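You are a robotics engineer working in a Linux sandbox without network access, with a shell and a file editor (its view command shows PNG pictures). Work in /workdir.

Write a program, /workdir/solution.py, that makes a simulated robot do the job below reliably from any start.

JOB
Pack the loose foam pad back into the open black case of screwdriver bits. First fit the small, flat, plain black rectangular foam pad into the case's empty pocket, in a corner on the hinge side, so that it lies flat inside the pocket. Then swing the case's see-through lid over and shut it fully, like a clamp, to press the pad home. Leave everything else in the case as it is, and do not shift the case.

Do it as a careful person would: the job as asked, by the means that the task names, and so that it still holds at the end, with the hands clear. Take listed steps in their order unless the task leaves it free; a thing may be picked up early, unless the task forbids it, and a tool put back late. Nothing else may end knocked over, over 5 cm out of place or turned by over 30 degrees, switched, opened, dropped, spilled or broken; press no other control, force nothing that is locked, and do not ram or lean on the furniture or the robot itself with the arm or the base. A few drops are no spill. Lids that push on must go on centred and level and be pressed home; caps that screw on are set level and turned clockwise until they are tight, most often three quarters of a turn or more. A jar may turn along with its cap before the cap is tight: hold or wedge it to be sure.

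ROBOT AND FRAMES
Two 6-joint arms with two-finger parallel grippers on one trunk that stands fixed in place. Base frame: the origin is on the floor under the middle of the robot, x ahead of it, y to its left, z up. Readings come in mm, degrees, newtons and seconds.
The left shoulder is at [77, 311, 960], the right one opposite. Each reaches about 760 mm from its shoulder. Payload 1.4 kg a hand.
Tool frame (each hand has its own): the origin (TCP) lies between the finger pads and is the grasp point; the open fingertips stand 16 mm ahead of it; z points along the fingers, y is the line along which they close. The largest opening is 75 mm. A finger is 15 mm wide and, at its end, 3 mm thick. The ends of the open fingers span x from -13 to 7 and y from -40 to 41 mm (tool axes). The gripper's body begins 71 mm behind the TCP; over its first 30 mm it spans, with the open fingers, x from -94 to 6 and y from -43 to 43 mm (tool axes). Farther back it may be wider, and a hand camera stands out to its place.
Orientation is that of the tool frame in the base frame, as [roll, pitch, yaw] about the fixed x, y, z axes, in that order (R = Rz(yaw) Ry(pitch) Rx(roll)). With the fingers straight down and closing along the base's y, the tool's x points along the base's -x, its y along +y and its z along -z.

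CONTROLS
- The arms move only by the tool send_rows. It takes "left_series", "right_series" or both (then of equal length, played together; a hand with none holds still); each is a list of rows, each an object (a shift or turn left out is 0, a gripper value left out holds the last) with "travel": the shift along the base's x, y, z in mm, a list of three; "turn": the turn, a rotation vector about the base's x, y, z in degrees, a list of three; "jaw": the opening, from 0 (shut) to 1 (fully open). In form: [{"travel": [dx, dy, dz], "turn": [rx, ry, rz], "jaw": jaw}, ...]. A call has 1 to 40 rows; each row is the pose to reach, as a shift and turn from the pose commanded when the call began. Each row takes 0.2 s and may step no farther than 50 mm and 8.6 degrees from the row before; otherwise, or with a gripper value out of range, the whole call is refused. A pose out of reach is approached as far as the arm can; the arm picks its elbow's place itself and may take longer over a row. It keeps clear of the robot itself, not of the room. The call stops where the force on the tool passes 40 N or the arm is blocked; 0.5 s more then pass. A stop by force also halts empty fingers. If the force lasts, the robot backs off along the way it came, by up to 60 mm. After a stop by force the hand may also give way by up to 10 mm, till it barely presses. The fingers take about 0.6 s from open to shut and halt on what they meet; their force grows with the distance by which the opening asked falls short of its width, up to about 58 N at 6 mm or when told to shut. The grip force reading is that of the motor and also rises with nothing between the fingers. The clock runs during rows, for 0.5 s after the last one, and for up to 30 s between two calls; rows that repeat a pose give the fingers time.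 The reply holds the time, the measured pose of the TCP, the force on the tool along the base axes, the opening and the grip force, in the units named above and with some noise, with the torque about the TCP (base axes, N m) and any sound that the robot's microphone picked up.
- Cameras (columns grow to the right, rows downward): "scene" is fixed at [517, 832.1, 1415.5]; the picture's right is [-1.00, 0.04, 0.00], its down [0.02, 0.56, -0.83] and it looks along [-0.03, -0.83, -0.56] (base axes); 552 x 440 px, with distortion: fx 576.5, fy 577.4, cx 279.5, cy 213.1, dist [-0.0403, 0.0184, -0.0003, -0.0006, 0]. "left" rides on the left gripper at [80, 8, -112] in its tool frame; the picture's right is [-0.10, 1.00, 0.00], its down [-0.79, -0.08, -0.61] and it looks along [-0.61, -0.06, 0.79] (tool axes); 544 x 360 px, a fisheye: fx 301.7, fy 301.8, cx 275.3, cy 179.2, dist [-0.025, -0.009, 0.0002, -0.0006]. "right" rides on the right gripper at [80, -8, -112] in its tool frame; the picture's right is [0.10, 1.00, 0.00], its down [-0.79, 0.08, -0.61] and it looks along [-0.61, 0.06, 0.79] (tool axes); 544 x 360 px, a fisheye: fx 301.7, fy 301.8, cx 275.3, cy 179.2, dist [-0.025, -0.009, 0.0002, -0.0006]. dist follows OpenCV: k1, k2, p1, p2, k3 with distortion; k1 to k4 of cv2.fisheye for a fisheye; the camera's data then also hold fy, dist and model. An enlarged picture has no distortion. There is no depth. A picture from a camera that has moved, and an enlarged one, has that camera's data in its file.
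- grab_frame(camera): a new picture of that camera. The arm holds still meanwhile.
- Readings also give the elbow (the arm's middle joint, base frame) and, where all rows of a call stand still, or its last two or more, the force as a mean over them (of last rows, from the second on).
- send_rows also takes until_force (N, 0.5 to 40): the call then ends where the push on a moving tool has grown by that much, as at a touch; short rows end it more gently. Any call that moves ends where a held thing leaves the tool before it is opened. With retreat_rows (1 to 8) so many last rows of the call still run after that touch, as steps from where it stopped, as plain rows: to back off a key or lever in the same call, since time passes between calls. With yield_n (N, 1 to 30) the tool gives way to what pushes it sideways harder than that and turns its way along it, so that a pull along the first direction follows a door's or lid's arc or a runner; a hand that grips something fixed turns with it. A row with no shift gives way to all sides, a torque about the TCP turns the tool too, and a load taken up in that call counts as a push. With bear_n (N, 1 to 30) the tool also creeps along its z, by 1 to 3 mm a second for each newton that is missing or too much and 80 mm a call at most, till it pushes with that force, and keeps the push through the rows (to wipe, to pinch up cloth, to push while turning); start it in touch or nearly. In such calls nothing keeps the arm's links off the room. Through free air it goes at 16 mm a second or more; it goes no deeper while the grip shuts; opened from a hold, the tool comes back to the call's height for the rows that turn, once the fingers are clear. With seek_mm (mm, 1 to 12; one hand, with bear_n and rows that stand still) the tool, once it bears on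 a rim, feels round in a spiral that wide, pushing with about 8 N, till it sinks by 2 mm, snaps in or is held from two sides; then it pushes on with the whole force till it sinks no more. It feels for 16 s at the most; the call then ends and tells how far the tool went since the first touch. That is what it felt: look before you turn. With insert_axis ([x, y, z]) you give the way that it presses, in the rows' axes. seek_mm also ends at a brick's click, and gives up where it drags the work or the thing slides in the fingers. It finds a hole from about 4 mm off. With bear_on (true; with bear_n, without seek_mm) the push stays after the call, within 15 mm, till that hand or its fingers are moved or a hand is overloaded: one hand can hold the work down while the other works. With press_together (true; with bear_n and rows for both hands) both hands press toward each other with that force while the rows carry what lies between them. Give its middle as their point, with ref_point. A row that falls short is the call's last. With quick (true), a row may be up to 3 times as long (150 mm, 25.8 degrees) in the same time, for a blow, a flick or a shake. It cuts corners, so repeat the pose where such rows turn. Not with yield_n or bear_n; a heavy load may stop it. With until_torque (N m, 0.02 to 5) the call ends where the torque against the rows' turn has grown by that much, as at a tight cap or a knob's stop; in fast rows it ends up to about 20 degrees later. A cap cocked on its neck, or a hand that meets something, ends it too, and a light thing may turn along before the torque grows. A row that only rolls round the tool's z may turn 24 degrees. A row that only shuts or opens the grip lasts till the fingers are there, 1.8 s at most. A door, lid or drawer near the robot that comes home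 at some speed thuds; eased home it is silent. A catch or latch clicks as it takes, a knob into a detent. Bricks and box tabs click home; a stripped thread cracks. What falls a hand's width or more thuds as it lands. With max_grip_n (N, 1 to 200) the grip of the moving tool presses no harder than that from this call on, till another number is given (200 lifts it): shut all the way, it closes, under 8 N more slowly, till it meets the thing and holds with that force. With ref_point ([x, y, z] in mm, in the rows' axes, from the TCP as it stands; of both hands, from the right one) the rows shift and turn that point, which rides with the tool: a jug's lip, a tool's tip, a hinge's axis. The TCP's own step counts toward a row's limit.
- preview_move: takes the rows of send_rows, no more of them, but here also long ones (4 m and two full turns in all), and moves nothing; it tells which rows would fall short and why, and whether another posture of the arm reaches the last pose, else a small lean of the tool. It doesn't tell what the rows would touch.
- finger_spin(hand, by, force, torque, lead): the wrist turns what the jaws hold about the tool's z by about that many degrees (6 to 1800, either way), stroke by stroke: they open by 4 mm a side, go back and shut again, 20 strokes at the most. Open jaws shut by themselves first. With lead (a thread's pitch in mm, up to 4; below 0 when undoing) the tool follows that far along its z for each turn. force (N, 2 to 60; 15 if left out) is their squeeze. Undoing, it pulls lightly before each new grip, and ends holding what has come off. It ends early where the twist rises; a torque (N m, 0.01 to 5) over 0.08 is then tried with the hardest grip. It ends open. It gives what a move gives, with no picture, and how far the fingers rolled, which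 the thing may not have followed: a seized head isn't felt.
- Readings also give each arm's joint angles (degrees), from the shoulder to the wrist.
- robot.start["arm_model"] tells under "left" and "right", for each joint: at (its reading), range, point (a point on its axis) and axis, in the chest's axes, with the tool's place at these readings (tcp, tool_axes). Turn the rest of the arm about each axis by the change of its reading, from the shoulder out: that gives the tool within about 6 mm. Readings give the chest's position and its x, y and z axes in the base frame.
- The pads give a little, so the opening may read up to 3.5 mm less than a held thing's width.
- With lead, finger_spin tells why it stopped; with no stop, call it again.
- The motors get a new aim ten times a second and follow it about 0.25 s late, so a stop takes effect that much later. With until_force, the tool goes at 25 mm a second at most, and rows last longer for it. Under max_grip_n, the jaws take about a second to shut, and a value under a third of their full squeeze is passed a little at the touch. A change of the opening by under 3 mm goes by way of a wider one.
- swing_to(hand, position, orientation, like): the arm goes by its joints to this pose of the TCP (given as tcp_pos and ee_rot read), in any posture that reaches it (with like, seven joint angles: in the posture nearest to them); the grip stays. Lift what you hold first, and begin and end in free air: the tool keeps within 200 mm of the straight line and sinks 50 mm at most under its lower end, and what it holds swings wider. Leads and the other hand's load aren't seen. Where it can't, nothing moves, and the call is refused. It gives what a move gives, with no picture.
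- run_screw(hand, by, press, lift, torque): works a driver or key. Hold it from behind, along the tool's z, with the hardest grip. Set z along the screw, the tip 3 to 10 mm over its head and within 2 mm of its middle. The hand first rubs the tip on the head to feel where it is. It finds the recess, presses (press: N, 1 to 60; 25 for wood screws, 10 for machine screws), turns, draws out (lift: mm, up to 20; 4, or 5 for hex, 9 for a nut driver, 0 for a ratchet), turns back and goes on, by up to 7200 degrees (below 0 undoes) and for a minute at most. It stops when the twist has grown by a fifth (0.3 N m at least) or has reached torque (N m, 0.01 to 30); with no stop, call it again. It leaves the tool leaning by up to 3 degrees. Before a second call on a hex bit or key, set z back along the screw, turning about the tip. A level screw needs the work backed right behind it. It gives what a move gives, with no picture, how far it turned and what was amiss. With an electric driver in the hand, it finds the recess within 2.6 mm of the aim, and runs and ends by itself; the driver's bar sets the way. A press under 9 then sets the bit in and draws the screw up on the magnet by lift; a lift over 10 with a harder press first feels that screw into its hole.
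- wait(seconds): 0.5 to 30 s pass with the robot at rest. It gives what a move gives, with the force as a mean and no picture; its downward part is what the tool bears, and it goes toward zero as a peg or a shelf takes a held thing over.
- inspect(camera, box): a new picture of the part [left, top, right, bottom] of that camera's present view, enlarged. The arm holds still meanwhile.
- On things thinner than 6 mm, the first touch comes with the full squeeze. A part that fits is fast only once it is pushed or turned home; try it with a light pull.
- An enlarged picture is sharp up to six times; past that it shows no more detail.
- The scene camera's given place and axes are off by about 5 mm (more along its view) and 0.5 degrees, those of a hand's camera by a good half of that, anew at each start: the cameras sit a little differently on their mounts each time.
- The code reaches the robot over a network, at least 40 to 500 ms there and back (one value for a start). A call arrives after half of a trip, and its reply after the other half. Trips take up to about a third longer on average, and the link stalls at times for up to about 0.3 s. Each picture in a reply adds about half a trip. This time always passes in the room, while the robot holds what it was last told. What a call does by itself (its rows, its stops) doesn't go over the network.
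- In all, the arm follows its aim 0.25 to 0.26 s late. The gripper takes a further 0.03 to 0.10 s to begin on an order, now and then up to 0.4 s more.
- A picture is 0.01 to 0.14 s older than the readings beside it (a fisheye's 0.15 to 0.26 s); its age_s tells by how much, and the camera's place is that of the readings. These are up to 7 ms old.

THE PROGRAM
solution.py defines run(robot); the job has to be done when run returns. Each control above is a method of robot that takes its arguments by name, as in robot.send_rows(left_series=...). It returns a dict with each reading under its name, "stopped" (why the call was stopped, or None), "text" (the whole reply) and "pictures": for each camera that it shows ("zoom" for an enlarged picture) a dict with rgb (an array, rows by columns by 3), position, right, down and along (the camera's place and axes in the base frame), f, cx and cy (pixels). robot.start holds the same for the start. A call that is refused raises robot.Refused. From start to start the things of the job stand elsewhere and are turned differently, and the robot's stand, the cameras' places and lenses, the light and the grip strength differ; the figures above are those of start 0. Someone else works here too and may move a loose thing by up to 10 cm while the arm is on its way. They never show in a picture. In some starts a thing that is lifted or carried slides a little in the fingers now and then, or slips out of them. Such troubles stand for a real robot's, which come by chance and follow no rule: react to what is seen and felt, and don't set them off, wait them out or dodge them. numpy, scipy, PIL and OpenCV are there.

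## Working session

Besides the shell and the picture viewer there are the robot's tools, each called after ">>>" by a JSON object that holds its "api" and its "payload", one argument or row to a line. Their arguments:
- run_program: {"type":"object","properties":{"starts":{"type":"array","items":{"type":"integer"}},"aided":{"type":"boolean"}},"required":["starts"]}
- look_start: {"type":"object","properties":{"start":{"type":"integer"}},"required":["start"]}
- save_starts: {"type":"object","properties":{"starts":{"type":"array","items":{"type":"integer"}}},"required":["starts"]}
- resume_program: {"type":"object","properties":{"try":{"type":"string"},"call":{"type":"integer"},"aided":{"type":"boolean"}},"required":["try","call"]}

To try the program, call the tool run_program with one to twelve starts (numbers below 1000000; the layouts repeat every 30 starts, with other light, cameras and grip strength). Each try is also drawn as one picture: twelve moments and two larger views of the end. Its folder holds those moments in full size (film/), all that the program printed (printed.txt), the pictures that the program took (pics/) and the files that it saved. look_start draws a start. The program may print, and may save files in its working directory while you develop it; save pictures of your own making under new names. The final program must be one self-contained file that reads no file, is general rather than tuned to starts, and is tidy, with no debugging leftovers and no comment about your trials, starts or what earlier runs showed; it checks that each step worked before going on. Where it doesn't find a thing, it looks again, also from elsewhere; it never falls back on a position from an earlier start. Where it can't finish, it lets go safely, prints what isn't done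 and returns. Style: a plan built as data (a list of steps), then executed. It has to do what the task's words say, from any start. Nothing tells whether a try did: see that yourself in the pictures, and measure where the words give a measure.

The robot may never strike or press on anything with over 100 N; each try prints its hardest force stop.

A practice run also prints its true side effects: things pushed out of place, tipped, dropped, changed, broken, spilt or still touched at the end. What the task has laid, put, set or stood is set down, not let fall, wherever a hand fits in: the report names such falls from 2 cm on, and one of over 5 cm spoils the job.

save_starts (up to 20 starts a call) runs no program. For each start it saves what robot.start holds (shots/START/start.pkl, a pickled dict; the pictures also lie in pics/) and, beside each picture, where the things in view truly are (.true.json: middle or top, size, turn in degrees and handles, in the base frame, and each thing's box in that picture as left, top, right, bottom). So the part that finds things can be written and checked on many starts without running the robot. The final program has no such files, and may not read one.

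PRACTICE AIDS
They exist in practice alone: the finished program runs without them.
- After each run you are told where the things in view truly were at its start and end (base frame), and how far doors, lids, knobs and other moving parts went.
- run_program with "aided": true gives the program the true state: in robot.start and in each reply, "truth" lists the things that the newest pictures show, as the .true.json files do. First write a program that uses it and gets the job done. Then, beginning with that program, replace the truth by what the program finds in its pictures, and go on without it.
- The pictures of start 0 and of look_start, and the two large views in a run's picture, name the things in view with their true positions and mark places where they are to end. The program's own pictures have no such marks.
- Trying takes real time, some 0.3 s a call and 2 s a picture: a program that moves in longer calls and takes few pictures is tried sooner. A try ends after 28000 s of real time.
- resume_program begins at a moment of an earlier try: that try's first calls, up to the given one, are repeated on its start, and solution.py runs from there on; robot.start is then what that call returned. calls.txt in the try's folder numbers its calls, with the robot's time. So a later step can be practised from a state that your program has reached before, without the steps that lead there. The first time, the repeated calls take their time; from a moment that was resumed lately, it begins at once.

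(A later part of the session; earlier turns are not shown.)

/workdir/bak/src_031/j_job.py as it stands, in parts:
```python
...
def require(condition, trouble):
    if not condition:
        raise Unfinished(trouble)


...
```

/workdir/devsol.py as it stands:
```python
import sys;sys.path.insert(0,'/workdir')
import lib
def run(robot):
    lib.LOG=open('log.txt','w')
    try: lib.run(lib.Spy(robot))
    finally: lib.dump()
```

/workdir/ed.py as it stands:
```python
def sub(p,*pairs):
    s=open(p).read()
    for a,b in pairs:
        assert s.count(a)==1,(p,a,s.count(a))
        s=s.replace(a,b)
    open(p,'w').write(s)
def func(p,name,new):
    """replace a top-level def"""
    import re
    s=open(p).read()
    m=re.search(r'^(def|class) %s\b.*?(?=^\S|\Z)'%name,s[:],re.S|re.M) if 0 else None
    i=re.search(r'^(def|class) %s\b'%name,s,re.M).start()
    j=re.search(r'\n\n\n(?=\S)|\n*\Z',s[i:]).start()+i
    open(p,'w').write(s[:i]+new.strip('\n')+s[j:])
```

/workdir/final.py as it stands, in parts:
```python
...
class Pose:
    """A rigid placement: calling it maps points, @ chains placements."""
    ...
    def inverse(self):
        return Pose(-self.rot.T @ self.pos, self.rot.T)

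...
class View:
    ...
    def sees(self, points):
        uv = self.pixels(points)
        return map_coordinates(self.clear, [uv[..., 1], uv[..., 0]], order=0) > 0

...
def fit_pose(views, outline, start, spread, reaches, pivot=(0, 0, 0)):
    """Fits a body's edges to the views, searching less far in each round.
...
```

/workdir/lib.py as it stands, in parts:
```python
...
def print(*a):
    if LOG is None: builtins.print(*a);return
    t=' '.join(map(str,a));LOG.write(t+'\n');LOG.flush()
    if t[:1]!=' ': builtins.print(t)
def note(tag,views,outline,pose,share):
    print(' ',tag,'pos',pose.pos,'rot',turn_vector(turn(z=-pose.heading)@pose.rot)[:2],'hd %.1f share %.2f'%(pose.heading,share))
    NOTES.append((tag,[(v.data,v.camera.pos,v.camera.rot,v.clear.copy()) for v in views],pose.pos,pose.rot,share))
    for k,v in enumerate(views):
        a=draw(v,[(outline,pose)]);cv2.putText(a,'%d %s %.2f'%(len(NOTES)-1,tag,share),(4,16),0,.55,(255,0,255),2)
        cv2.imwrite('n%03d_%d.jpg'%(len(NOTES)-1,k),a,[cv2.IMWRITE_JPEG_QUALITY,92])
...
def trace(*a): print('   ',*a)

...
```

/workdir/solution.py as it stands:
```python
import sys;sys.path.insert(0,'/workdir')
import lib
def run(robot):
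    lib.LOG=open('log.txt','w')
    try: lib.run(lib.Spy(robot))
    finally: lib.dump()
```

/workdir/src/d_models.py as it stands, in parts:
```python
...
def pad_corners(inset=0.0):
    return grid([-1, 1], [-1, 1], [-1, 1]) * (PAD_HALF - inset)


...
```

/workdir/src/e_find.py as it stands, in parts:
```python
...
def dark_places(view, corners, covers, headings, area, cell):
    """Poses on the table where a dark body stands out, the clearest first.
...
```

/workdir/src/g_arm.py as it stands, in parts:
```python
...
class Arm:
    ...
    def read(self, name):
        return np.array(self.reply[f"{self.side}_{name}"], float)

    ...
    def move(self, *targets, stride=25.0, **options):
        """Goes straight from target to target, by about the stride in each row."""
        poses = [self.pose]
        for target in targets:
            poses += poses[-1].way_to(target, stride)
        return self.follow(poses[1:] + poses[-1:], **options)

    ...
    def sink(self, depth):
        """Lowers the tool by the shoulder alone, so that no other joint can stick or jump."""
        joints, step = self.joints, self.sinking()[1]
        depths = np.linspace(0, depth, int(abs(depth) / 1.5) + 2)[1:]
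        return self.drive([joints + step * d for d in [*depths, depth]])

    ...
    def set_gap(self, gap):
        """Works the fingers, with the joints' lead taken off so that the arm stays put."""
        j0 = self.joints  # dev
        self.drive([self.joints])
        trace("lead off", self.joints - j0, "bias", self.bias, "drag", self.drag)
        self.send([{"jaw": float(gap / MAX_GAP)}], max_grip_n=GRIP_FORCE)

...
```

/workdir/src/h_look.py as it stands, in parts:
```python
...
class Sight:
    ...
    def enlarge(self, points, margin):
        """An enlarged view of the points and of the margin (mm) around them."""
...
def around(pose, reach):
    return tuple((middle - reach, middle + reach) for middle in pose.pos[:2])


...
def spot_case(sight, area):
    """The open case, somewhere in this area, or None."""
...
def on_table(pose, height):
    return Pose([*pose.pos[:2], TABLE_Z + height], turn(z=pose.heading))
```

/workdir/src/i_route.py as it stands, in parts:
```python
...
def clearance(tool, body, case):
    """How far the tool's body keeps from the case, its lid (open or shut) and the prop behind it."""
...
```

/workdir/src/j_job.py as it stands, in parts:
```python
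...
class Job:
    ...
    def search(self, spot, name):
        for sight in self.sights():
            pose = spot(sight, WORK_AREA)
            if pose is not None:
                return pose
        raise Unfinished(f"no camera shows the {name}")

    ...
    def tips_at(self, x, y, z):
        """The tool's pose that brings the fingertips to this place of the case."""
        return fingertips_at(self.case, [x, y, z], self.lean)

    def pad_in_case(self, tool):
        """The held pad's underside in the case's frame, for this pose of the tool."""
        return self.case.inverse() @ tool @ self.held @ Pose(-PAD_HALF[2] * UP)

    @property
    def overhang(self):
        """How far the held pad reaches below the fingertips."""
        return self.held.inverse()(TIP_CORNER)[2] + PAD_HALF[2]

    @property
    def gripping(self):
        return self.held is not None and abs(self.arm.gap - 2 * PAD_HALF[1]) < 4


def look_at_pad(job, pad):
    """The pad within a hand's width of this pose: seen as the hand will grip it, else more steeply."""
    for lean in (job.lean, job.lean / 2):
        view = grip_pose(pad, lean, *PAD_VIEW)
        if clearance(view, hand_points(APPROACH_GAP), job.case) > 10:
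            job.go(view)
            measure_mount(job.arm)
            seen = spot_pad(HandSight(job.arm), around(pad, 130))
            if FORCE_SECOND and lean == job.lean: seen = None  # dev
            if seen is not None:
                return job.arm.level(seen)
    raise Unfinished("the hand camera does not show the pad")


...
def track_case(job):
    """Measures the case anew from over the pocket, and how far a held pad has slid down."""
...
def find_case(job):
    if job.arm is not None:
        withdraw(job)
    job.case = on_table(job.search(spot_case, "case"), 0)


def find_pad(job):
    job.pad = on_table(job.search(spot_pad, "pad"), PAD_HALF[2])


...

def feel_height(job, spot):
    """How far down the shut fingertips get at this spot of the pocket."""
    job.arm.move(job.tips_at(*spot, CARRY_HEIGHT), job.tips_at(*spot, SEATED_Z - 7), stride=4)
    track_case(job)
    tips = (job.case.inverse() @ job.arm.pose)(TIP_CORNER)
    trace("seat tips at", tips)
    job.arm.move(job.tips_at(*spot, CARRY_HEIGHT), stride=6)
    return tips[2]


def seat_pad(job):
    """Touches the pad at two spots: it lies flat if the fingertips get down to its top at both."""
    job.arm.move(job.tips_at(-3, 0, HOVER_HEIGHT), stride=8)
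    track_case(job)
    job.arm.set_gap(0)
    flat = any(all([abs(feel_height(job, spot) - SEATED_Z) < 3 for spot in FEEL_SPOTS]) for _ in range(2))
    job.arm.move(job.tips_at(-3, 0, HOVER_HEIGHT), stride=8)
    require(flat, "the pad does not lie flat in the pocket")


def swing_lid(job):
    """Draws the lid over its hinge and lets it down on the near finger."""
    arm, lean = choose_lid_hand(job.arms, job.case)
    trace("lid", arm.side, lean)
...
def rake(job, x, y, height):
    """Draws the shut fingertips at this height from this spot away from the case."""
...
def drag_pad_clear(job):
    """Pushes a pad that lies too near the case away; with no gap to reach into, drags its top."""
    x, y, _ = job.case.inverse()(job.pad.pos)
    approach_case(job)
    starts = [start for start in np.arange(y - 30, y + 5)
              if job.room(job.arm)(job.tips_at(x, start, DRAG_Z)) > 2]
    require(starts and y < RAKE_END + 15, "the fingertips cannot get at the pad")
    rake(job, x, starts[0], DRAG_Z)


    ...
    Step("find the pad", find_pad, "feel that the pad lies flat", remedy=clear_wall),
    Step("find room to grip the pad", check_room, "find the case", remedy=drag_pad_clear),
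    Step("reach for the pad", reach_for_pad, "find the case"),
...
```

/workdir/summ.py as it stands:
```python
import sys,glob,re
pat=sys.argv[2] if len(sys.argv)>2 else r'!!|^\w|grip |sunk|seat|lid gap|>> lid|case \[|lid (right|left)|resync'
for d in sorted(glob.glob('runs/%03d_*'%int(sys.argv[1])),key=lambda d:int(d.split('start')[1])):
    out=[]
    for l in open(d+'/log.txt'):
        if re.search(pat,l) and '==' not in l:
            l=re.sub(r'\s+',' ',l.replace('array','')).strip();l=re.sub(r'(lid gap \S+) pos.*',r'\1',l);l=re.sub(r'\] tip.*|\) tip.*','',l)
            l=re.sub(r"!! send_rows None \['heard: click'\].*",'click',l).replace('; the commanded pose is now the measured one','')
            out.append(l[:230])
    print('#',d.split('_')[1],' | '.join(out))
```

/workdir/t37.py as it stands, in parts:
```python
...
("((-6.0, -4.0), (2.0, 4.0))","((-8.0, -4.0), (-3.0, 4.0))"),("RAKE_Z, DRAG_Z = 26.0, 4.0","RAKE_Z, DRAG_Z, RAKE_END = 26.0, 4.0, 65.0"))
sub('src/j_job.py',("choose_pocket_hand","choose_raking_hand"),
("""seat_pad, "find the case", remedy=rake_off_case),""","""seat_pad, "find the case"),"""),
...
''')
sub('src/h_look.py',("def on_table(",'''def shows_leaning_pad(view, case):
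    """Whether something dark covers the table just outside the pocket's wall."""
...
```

```bash
cd /workdir && cat > shift.py <<'E'
import glob,re,sys,numpy as np
np.set_printoptions(precision=1,suppress=True)
A=[]
for r in sys.argv[1:]:
  for d in sorted(glob.glob('runs/%03d_*'%int(r))):
    L=open(d+'/log.txt').read()
    if 'afresh' not in L: continue
    g=lambda t,k:[np.r_[np.array(a.split(),float)[:2],float(b)] for a,b in re.findall(k+r' pos \[(.*?)\].*hd (\S+) share (?:0\.[789]|1)',t)]
    a=g(L.split('== find the pad')[0],'spot case');b=g(L.split('afresh')[1].split('== swing')[0],'spot case')
    low=g(L.split('== let go of')[0],'track case')[-1];seat=g(L.split('== let go of')[1].split('afresh')[0],'track case')
    side,lean=re.findall(r'grip (left|right) (\d+)',L)[-1]
    A.append(b[-1]-a[-1])
    print(d[5:],side[0],lean,'scene',b[-1]-a[-1],'hand',*[s[:2]-low[:2] for s in seat])
print(np.mean(A,0),np.abs(A).mean(0),np.abs(A).max(0))
E
python shift.py 33 34 36
```

```text
033_start33 r 38 scene [ 1.5 -0.5 -0.5] hand [ 0.7 -1.6] [ 1.8 -1.2] [1.5 0.6]
033_start34 r 38 scene [ 0.7  0.1 -0.4] hand [-0.  -0.1] [ 1.5 -1.9] [0.4 0.3]
033_start35 r 23 scene [ 0.2 -0.3  0. ] hand [ 0.8 -0.6] [ 0.6 -1.9] [0.2 0.5]
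033_start36 l 35 scene [ 0.8 -2.3  0.2] hand [0.8 0.2] [ 0.4 -0.9] [1.1 1. ]
033_start37 l 35 scene [ 0.1  0.2 -0.1] hand [ 0.6 -0.8] [-0.6 -0.8] [1.9 1.1]
033_start38 r 35 scene [ 1.3  0.1 -0.3] hand [ 1.1 -2.5] [ 1.5 -2.3] [0.7 0.7]
033_start39 r 38 scene [ 1.5 -0.2 -0.6] hand [ 0.5 -0.4] [ 1.2 -1.9] [2.1 0.7]
033_start40 l 38 scene [ 0.2 -0.4 -0.1] hand [0.5 0.4] [1.5 1.9] [1.4 1.6]
033_start41 r 38 scene [ 1.2 -0.4 -0.3] hand [ 0.3 -1.6] [ 1.3 -1.5] [0.9 0.8]
033_start42 r 38 scene [ 0.5  0.4 -0.1] hand [-0.1  0.1] [0.8 0.4] [-0.2  2.1]
033_start43 l 35 scene [ 6.2 -4.4 -0.2] hand [ 0.2 -0.4] [-0.9 -1.3] [1.  1.3]
033_start44 r 26 scene [0.  1.5 0. ] hand [1.  0.9] [-1.   2.9] [-1.   3.6]Traceback (most recent call last):
  File "/workdir/shift.py", line 10, in <module>
    low=g(L.split('== let go of')[0],'track case')[-1];seat=g(L.split('== let go of')[1].split('afresh')[0],'track case')
        ~~~~~~~~~~~~~~~~~~~~~~~~~~~~~~~~~~~~~~~~~~^^^^
IndexError: list index out of range
```

```bash
cd /workdir && python - <<'E'
from ed import *
func('src/j_job.py','feel_height','''
def feel_height(job, spot):
    """How far down the shut fingertips get at this spot of the pocket."""
    arm = job.arm
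    arm.move(job.tips_at(*spot, CARRY_HEIGHT), job.tips_at(*spot, SEATED_Z + 4), stride=4)
    arm.sink(job.tip_height - (SEATED_Z - 5.5))
    track_case(job)
    height = job.tip_height
    trace("seat tips at", (job.case.inverse() @ arm.pose)(TIP_CORNER))
    arm.sink(-6)
    arm.move(job.tips_at(*spot, CARRY_HEIGHT), stride=6)
    return height
''')
sub('src/j_job.py',('''    @property
    def overhang(self):''','''    @property
    def tip_height(self):
        return (self.case.inverse() @ self.arm.pose)(TIP_CORNER)[2]

    @property
    def overhang(self):'''),
('''            pose = spot(sight, WORK_AREA)
''','''            pose = spot(sight)
'''),
('job.search(spot_case, "case")','job.search(lambda sight: spot_case(sight, WORK_AREA), "case")'),
('job.search(spot_pad, "pad")','job.search(lambda sight: spot_pad(sight, WORK_AREA, job.case), "pad")'),
('around(pad, 130))','around(pad, 130), job.case)'))
func('src/h_look.py','spot_pad','''
def spot_pad(sight, area, case):
    """The pad lying on the table in this area, or None. What lies on the case does not count."""
    lying = Pose([0, 0, PAD_HALF[2]])
    for pose in dark_places(sight.wide, lying(pad_corners()), [], np.arange(0, 180, 12), area, 1.5)[:3]:
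        pose = pose @ lying
        view = sight.enlarge(pose(pad_corners()), 10)
        pose, share = fit_pose([view], pad_outline, pose, [12, 12, 10, sight.tilt, sight.tilt, 15],
                               [7, 5, 4, 3, 2, 1.5, 1, 0.6])
        note("spot pad", [view], pad_outline, pose, share)
        beside = clearance(on_table(pose, PAD_HALF[2]), np.zeros((1, 3)), case) > 0
        if share > 0.7 and beside and view.sees(pose(pad_corners())).mean() > 0.7:
            return pose
    return None
''')
E
python - <<'E'
import re,glob
# how close false pad sightings came to the threshold
for d in glob.glob('/workdir/runs/036_start57')+glob.glob('/workdir/runs/030_start*'):
    S=[(float(b),a) for a,b in re.findall(r'spot pad pos \[(.*?)\].*share (\S+)',open(d+'/log.txt').read()) if .5<float(b)<.86]
    print(d[-7:],sorted({(b,tuple(round(float(x)/10)*10 for x in a.split())) for b,a in S},reverse=True)[:8])
E
```

```text
start57 [(0.78, (540, -30, 720)), (0.77, (540, -30, 730)), (0.75, (550, -40, 730)), (0.72, (560, -30, 720)), (0.7, (560, -30, 720)), (0.69, (560, -30, 720)), (0.68, (560, -30, 720)), (0.68, (540, -30, 730))]
start21 []
start26 [(0.8, (500, 120, 730)), (0.74, (490, -30, 730))]
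_start6 [(0.8, (510, 240, 720)), (0.57, (610, -140, 720))]
start19 [(0.8, (500, 120, 720)), (0.74, (480, 250, 720))]
start29 []
_start0 [(0.8, (590, -30, 730)), (0.77, (590, -30, 720))]
```

```bash
cd /workdir && python - <<'E'
from ed import *
func('src/j_job.py','seat_pad','''
def seat_pad(job):
    """Touches the pad at two spots, again if it stands high: its top must be down at both."""
    job.arm.move(job.tips_at(-3, 0, HOVER_HEIGHT), stride=8)
    track_case(job)
    job.arm.set_gap(0)
    for _ in range(2):
        heights = np.array([feel_height(job, spot) for spot in FEEL_SPOTS]) - SEATED_Z
        if heights.max() < 3:
            break
    job.arm.move(job.tips_at(-3, 0, HOVER_HEIGHT), stride=8)
    require(np.abs(heights).max() < 3, "the pad does not lie flat in the pocket")
''')
sub('src/j_job.py',('''    require(starts and y < RAKE_END + 15, "the fingertips cannot get at the pad")
    rake(job, x, starts[0], DRAG_Z)
''','''    if starts and y < RAKE_END + 15:
        rake(job, x, starts[0], DRAG_Z)
'''),('check_room, "find the case", remedy','check_room, "feel that the pad lies flat", remedy'))
E
cp devsol.py solution.py; sed -n '/^def run/,$p' src/j_job.py | head -3
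```

```text
def run(robot):
    """Works through the plan; a failed step gets its remedy, and work resumes where it says."""
    job = Job(robot)
```

>>> {"api": "run_program", "payload": {
  "starts": [57,63,39,33],
  "aided": true
}}

```text
start 57: the program ran to its end; ended at 142 s after 104 calls; force stops 0; side effects: none; picture: runs/037_start57/film.png
truly, at the start (base frame, mm): foam pad middle [505.0, 161.0, 724.0], turned -118.0 degrees; bit case pocket top [542.0, -40.0, 723.0], turned -90.0 degrees; bit case lid middle [607.0, -100.0, 778.0], turned to 123.8 degrees (shut 0.0, open 180.0); blue brush middle [370.0, 563.0, 723.0], turned -82.0 degrees; plastic spudger middle [410.0, 560.0, 722.0], turned -94.0 degrees; alcohol pad middle [490.0, 550.0, 734.0], turned -90.0 degrees; bit case middle [521.0, -110.0, 731.0], turned -90.0 degrees; small opening pick middle [490.0, -39.0, 733.0], turned -90.0 degrees; bit magnetiser middle [497.0, -40.0, 727.0], turned -90.0 degrees; microfibre cloth middle [424.0, 748.0, 721.0]; power adapter middle [625.0, -100.0, 749.0], turned 0.0 degrees
truly, at the end (base frame, mm): foam pad middle [541.0, -39.0, 727.0], turned -90.0 degrees; bit case pocket top [542.0, -40.0, 723.0], turned -90.0 degrees; bit case lid middle [519.0, -100.0, 753.0], turned to -0.0 degrees (shut 0.0, open 180.0); blue brush middle [370.0, 563.0, 723.0], turned -82.0 degrees; plastic spudger middle [410.0, 560.0, 722.0], turned -94.0 degrees; alcohol pad middle [490.0, 550.0, 734.0], turned -90.0 degrees; flat bit middle [483.0, -171.0, 737.0], turned -90.0 degrees; flat bit middle [483.0, -163.0, 737.0], turned -90.0 degrees; flat bit middle [495.0, -171.0, 737.0], turned -90.0 degrees; square bit middle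 [483.0, -155.0, 737.0], turned -90.0 degrees; flat bit middle [495.0, -163.0, 737.0], turned -90.0 degrees; flat bit middle [507.0, -171.0, 737.0], turned -90.0 degrees; square bit middle [483.0, -147.0, 737.0], turned -90.0 degrees; square bit middle [495.0, -155.0, 737.0], turned -90.0 degrees; flat bit middle [507.0, -163.0, 737.0], turned -90.0 degrees; flat bit middle [520.0, -171.0, 737.0], turned -90.0 degrees
truly, parts that move: bit case lid turns from 0 (shut) to 180 (open) degrees: 123.8 at the start, -0 to 123.8 on the way, -0 at the end

start 63: the program ran to its end; ended at 156 s after 96 calls; force stops 0; side effects: none; picture: runs/037_start63/film.png
truly, at the start (base frame, mm): foam pad middle [485.0, 139.0, 724.0], turned 109.0 degrees; bit case pocket top [492.0, -90.0, 723.0], turned -90.0 degrees; bit case lid middle [557.0, -150.0, 778.0], turned to 123.8 degrees (shut 0.0, open 180.0); bit case middle [471.0, -160.0, 731.0], turned -90.0 degrees; small opening pick middle [440.0, -89.0, 733.0], turned -90.0 degrees; bit magnetiser middle [447.0, -90.0, 727.0], turned -90.0 degrees; blue brush middle [320.0, 513.0, 723.0], turned -82.0 degrees; plastic spudger middle [360.0, 510.0, 722.0], turned -94.0 degrees; alcohol pad middle [440.0, 500.0, 734.0], turned -90.0 degrees; power adapter middle [575.0, -150.0, 749.0], turned 0.0 degrees; microfibre cloth middle [374.0, 698.0, 721.0]
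truly, at the end (base frame, mm): foam pad middle [492.0, -91.0, 727.0], turned 90.0 degrees; bit case pocket top [493.0, -90.0, 723.0], turned -90.0 degrees; bit case lid middle [469.0, -150.0, 753.0], turned to -0.0 degrees (shut 0.0, open 180.0); blue brush middle [320.0, 513.0, 723.0], turned -82.0 degrees; plastic spudger middle [360.0, 510.0, 722.0], turned -94.0 degrees; alcohol pad middle [440.0, 500.0, 734.0], turned -90.0 degrees; flat bit middle [433.0, -220.0, 737.0], turned -90.0 degrees; flat bit middle [433.0, -212.0, 737.0], turned -90.0 degrees; flat bit middle [445.0, -221.0, 737.0], turned -90.0 degrees; square bit middle [433.0, -204.0, 737.0], turned -90.0 degrees; flat bit middle [445.0, -213.0, 737.0], turned -90.0 degrees; flat bit middle [458.0, -221.0, 737.0], turned -90.0 degrees; square bit middle [433.0, -196.0, 737.0], turned -90.0 degrees; square bit middle [445.0, -205.0, 737.0], turned -90.0 degrees; flat bit middle [458.0, -213.0, 737.0], turned -90.0 degrees; flat bit middle [470.0, -221.0, 737.0], turned -90.0 degrees
truly, parts that move: bit case lid turns from 0 (shut) to 180 (open) degrees: 123.8 at the start, -0 to 123.9 on the way, -0 at the end

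start 39: the program ran to its end; ended at 116 s after 93 calls; force stops 0; side effects: none; picture: runs/037_start39/film.png
truly, at the start (base frame, mm): foam pad middle [468.0, 124.0, 724.0], turned -86.0 degrees; bit case pocket top [542.0, -90.0, 723.0], turned -90.0 degrees; bit case lid middle [607.0, -150.0, 778.0], turned to 123.8 degrees (shut 0.0, open 180.0); small opening pick middle [490.0, -89.0, 733.0], turned -90.0 degrees; bit case middle [521.0, -160.0, 731.0], turned -90.0 degrees; bit magnetiser middle [497.0, -90.0, 727.0], turned -90.0 degrees; power adapter middle [625.0, -150.0, 749.0], turned 0.0 degrees
truly, at the end (base frame, mm): foam pad middle [541.0, -89.0, 727.0], turned -90.0 degrees; bit case pocket top [542.0, -90.0, 723.0], turned -90.0 degrees; bit case lid middle [518.0, -150.0, 753.0], turned to -0.0 degrees (shut 0.0, open 180.0); blue brush middle [370.0, 513.0, 723.0], turned -82.0 degrees; plastic spudger middle [410.0, 510.0, 722.0], turned -94.0 degrees; alcohol pad middle [490.0, 500.0, 734.0], turned -90.0 degrees; flat bit middle [483.0, -221.0, 737.0], turned -90.0 degrees; flat bit middle [483.0, -213.0, 737.0], turned -90.0 degrees; flat bit middle [495.0, -221.0, 737.0], turned -90.0 degrees; square bit middle [483.0, -205.0, 737.0], turned -90.0 degrees; flat bit middle [495.0, -213.0, 737.0], turned -90.0 degrees; square bit middle [483.0, -197.0, 737.0], turned -90.0 degrees; flat bit middle [507.0, -221.0, 737.0], turned -90.0 degrees; square bit middle [495.0, -205.0, 737.0], turned -90.0 degrees; flat bit middle [507.0, -213.0, 737.0], turned -90.0 degrees; square bit middle [483.0, -189.0, 737.0], turned -90.0 degrees
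truly, parts that move: bit case lid turns from 0 (shut) to 180 (open) degrees: 123.8 at the start, -0 to 123.9 on the way, -0 at the end

start 33: the program ran to its end; ended at 165 s after 112 calls; force stops 0; side effects: none; picture: runs/037_start33/film.png
truly, at the start (base frame, mm): foam pad middle [485.0, 139.0, 724.0], turned 109.0 degrees; bit case pocket top [492.0, -90.0, 723.0], turned -90.0 degrees; bit case lid middle [557.0, -150.0, 778.0], turned to 123.8 degrees (shut 0.0, open 180.0); blue brush middle [320.0, 513.0, 723.0], turned -82.0 degrees; plastic spudger middle [360.0, 510.0, 722.0], turned -94.0 degrees; small opening pick middle [440.0, -89.0, 733.0], turned -90.0 degrees; bit magnetiser middle [447.0, -90.0, 727.0], turned -90.0 degrees; alcohol pad middle [440.0, 500.0, 734.0], turned -90.0 degrees; bit case middle [471.0, -160.0, 731.0], turned -90.0 degrees; power adapter middle [575.0, -150.0, 749.0], turned 0.0 degrees; microfibre cloth middle [374.0, 698.0, 721.0]
truly, at the end (base frame, mm): foam pad middle [492.0, -91.0, 727.0], turned 90.0 degrees; bit case pocket top [493.0, -91.0, 723.0], turned -90.0 degrees; bit case lid middle [469.0, -150.0, 753.0], turned to -0.0 degrees (shut 0.0, open 180.0); blue brush middle [320.0, 513.0, 723.0], turned -82.0 degrees; plastic spudger middle [360.0, 510.0, 722.0], turned -94.0 degrees; alcohol pad middle [440.0, 500.0, 734.0], turned -90.0 degrees; flat bit middle [433.0, -221.0, 737.0], turned -90.0 degrees; flat bit middle [433.0, -213.0, 737.0], turned -90.0 degrees; flat bit middle [445.0, -221.0, 737.0], turned -90.0 degrees; square bit middle [433.0, -205.0, 737.0], turned -90.0 degrees; flat bit middle [445.0, -213.0, 737.0], turned -90.0 degrees; flat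 bit middle [458.0, -221.0, 737.0], turned -90.0 degrees; square bit middle [433.0, -197.0, 737.0], turned -90.0 degrees; square bit middle [445.0, -205.0, 737.0], turned -90.0 degrees; flat bit middle [458.0, -213.0, 737.0], turned -90.0 degrees; flat bit middle [470.0, -221.0, 737.0], turned -90.0 degrees
truly, parts that move: bit case lid turns from 0 (shut) to 180 (open) degrees: 123.8 at the start, -0 to 123.8 on the way, -0 at the end
reach for the pad: the right arm finds no clear way to [457. 126. 797.]
```

```bash
cd /workdir; ls; wc -l src/*.py; python summ.py 37 | head -150
```

```text
__pycache__
a0.txt
a1.txt
bak
build.py
caseset.pkl
dev.py
devsol.py
drops.json
dropsol.py
ed.py
exp_grasp.py
final.py
fit1.pkl
fit1.py
fit2.pkl
fit2.py
kin.py
lib.py
locks
mkset.py
mkset.txt
mont.py
pics
runs
shift.py
shots
show.py
solution.py
src
start0
summ.py
t1.py
t10.py
t11.py
t12.py
t13.py
t14.py
t15.py
t16.py
t17.py
t18.py
t19.py
t2.py
t20.py
t21.py
t22.py
t23.py
t24.py
t25.py
t26.py
t27.py
t28.py
t29.py
t3.py
t30.py
t31.py
t32.py
t33.py
t34.py
t35.py
t36.py
t37.py
t38.py
t39.py
t4.py
t40.py
t41.py
t42.py
t43.py
t44.py
t45.py
t46.py
t5.py
t6.py
t7.py
t8.py
t9.py
unused.py
   84 src/a_head.py
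   64 src/b_geom.py
  152 src/c_view.py
   81 src/d_models.py
   43 src/e_find.py
  197 src/g_arm.py
  142 src/h_look.py
  134 src/i_route.py
  472 src/j_job.py
 1369 total
# start33 grip right 38 True | reach for the pad: the right arm finds no clear way to [457. 126. 797.] | grip right 20 True | grip along 1.4 height 4.5 cant 0.0 gap 30.3 force 12.0 | grip along 1.4 height 4.4 cant 0.0 gap 30.3 force 11.5 | case [495.6 -90.96 720.68] skew [-0.56 -3.54 3.6 ] | overhang 4.4 sunk 2.0 | seat tips at [-11.65 -3.41 12.89] | seat tips at [-4.21 2.23 13. ] | lid right 8 | case [490.8 -94.03 716.46] skew [-1.47 -1.95 1.67] | lid right 8 | >> lid behind (123.7, [520.0, -151.0, 742.0] | >> lid swept (18.2, [520.0, -151.0, 742.0] | click
# start39 grip right 38 True | grip along 0.1 height 5.6 cant 0.0 gap 30.1 force 14.5 | grip along 0.6 height 5.6 cant 0.0 gap 30.1 force 14.2 | case [540.85 -90.79 718.4 ] skew [ 0.08 0.4 -1.46] | overhang 5.6 sunk 3.7 | seat tips at [-8.92 -4.21 13.25] | seat tips at [-3.37 -0.75 13.06] | lid right 12 | case [542.2 -89.56 716.74] skew [-1.39 0.15 -1.28] | lid right 16 | >> lid behind (123.9, [569.0, -150.0, 742.0] | >> lid swept (17.3, [569.0, -150.0, 742.0] | click
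# start57 grip left 38 True | grip left 38 True | grip along 0.5 height 4.9 cant 0.0 gap 30.4 force 11.4 | grip along 0.4 height 4.9 cant 0.0 gap 30.4 force 10.6 | case [540.21 -49.41 726.59] skew [0.7 2.38 2.76] | overhang 4.9 sunk 1.4 | overhang 4.9 sunk 1.9 | seat tips at [-7.99 -1.62 13.15] | seat tips at [-5.97 0.64 13.31] | lid right 20 | case [541.56 -40.76 717.25] skew [-1.75 -0.47 1.72] | lid right 16 | >> lid behind (123.8, [570.0, -100.0, 742.0] | >> lid swept (17.5, [569.0, -100.0, 742.0] | click
# start63 grip right 38 True | grip along 1.5 height 5.0 cant 1.1 gap 30.0 force 14.2 | grip along 1.8 height 4.6 cant 0.0 gap 30.0 force 14.8 | case [493.78 -92.59 715.6 ] skew [-0.8 -0.51 1.22] | overhang 4.6 sunk 3.1 | seat tips at [-11.42 -4.44 13.43] | seat tips at [-5.19 2.71 13.64] | lid right 8 | case [491.61 -91.55 714.63] skew [-1.33 -1.82 1.14] | lid right 8 | >> lid behind (123.7, [520.0, -150.0, 742.0] | >> lid swept (17.4, [520.0, -150.0, 742.0] | click
```

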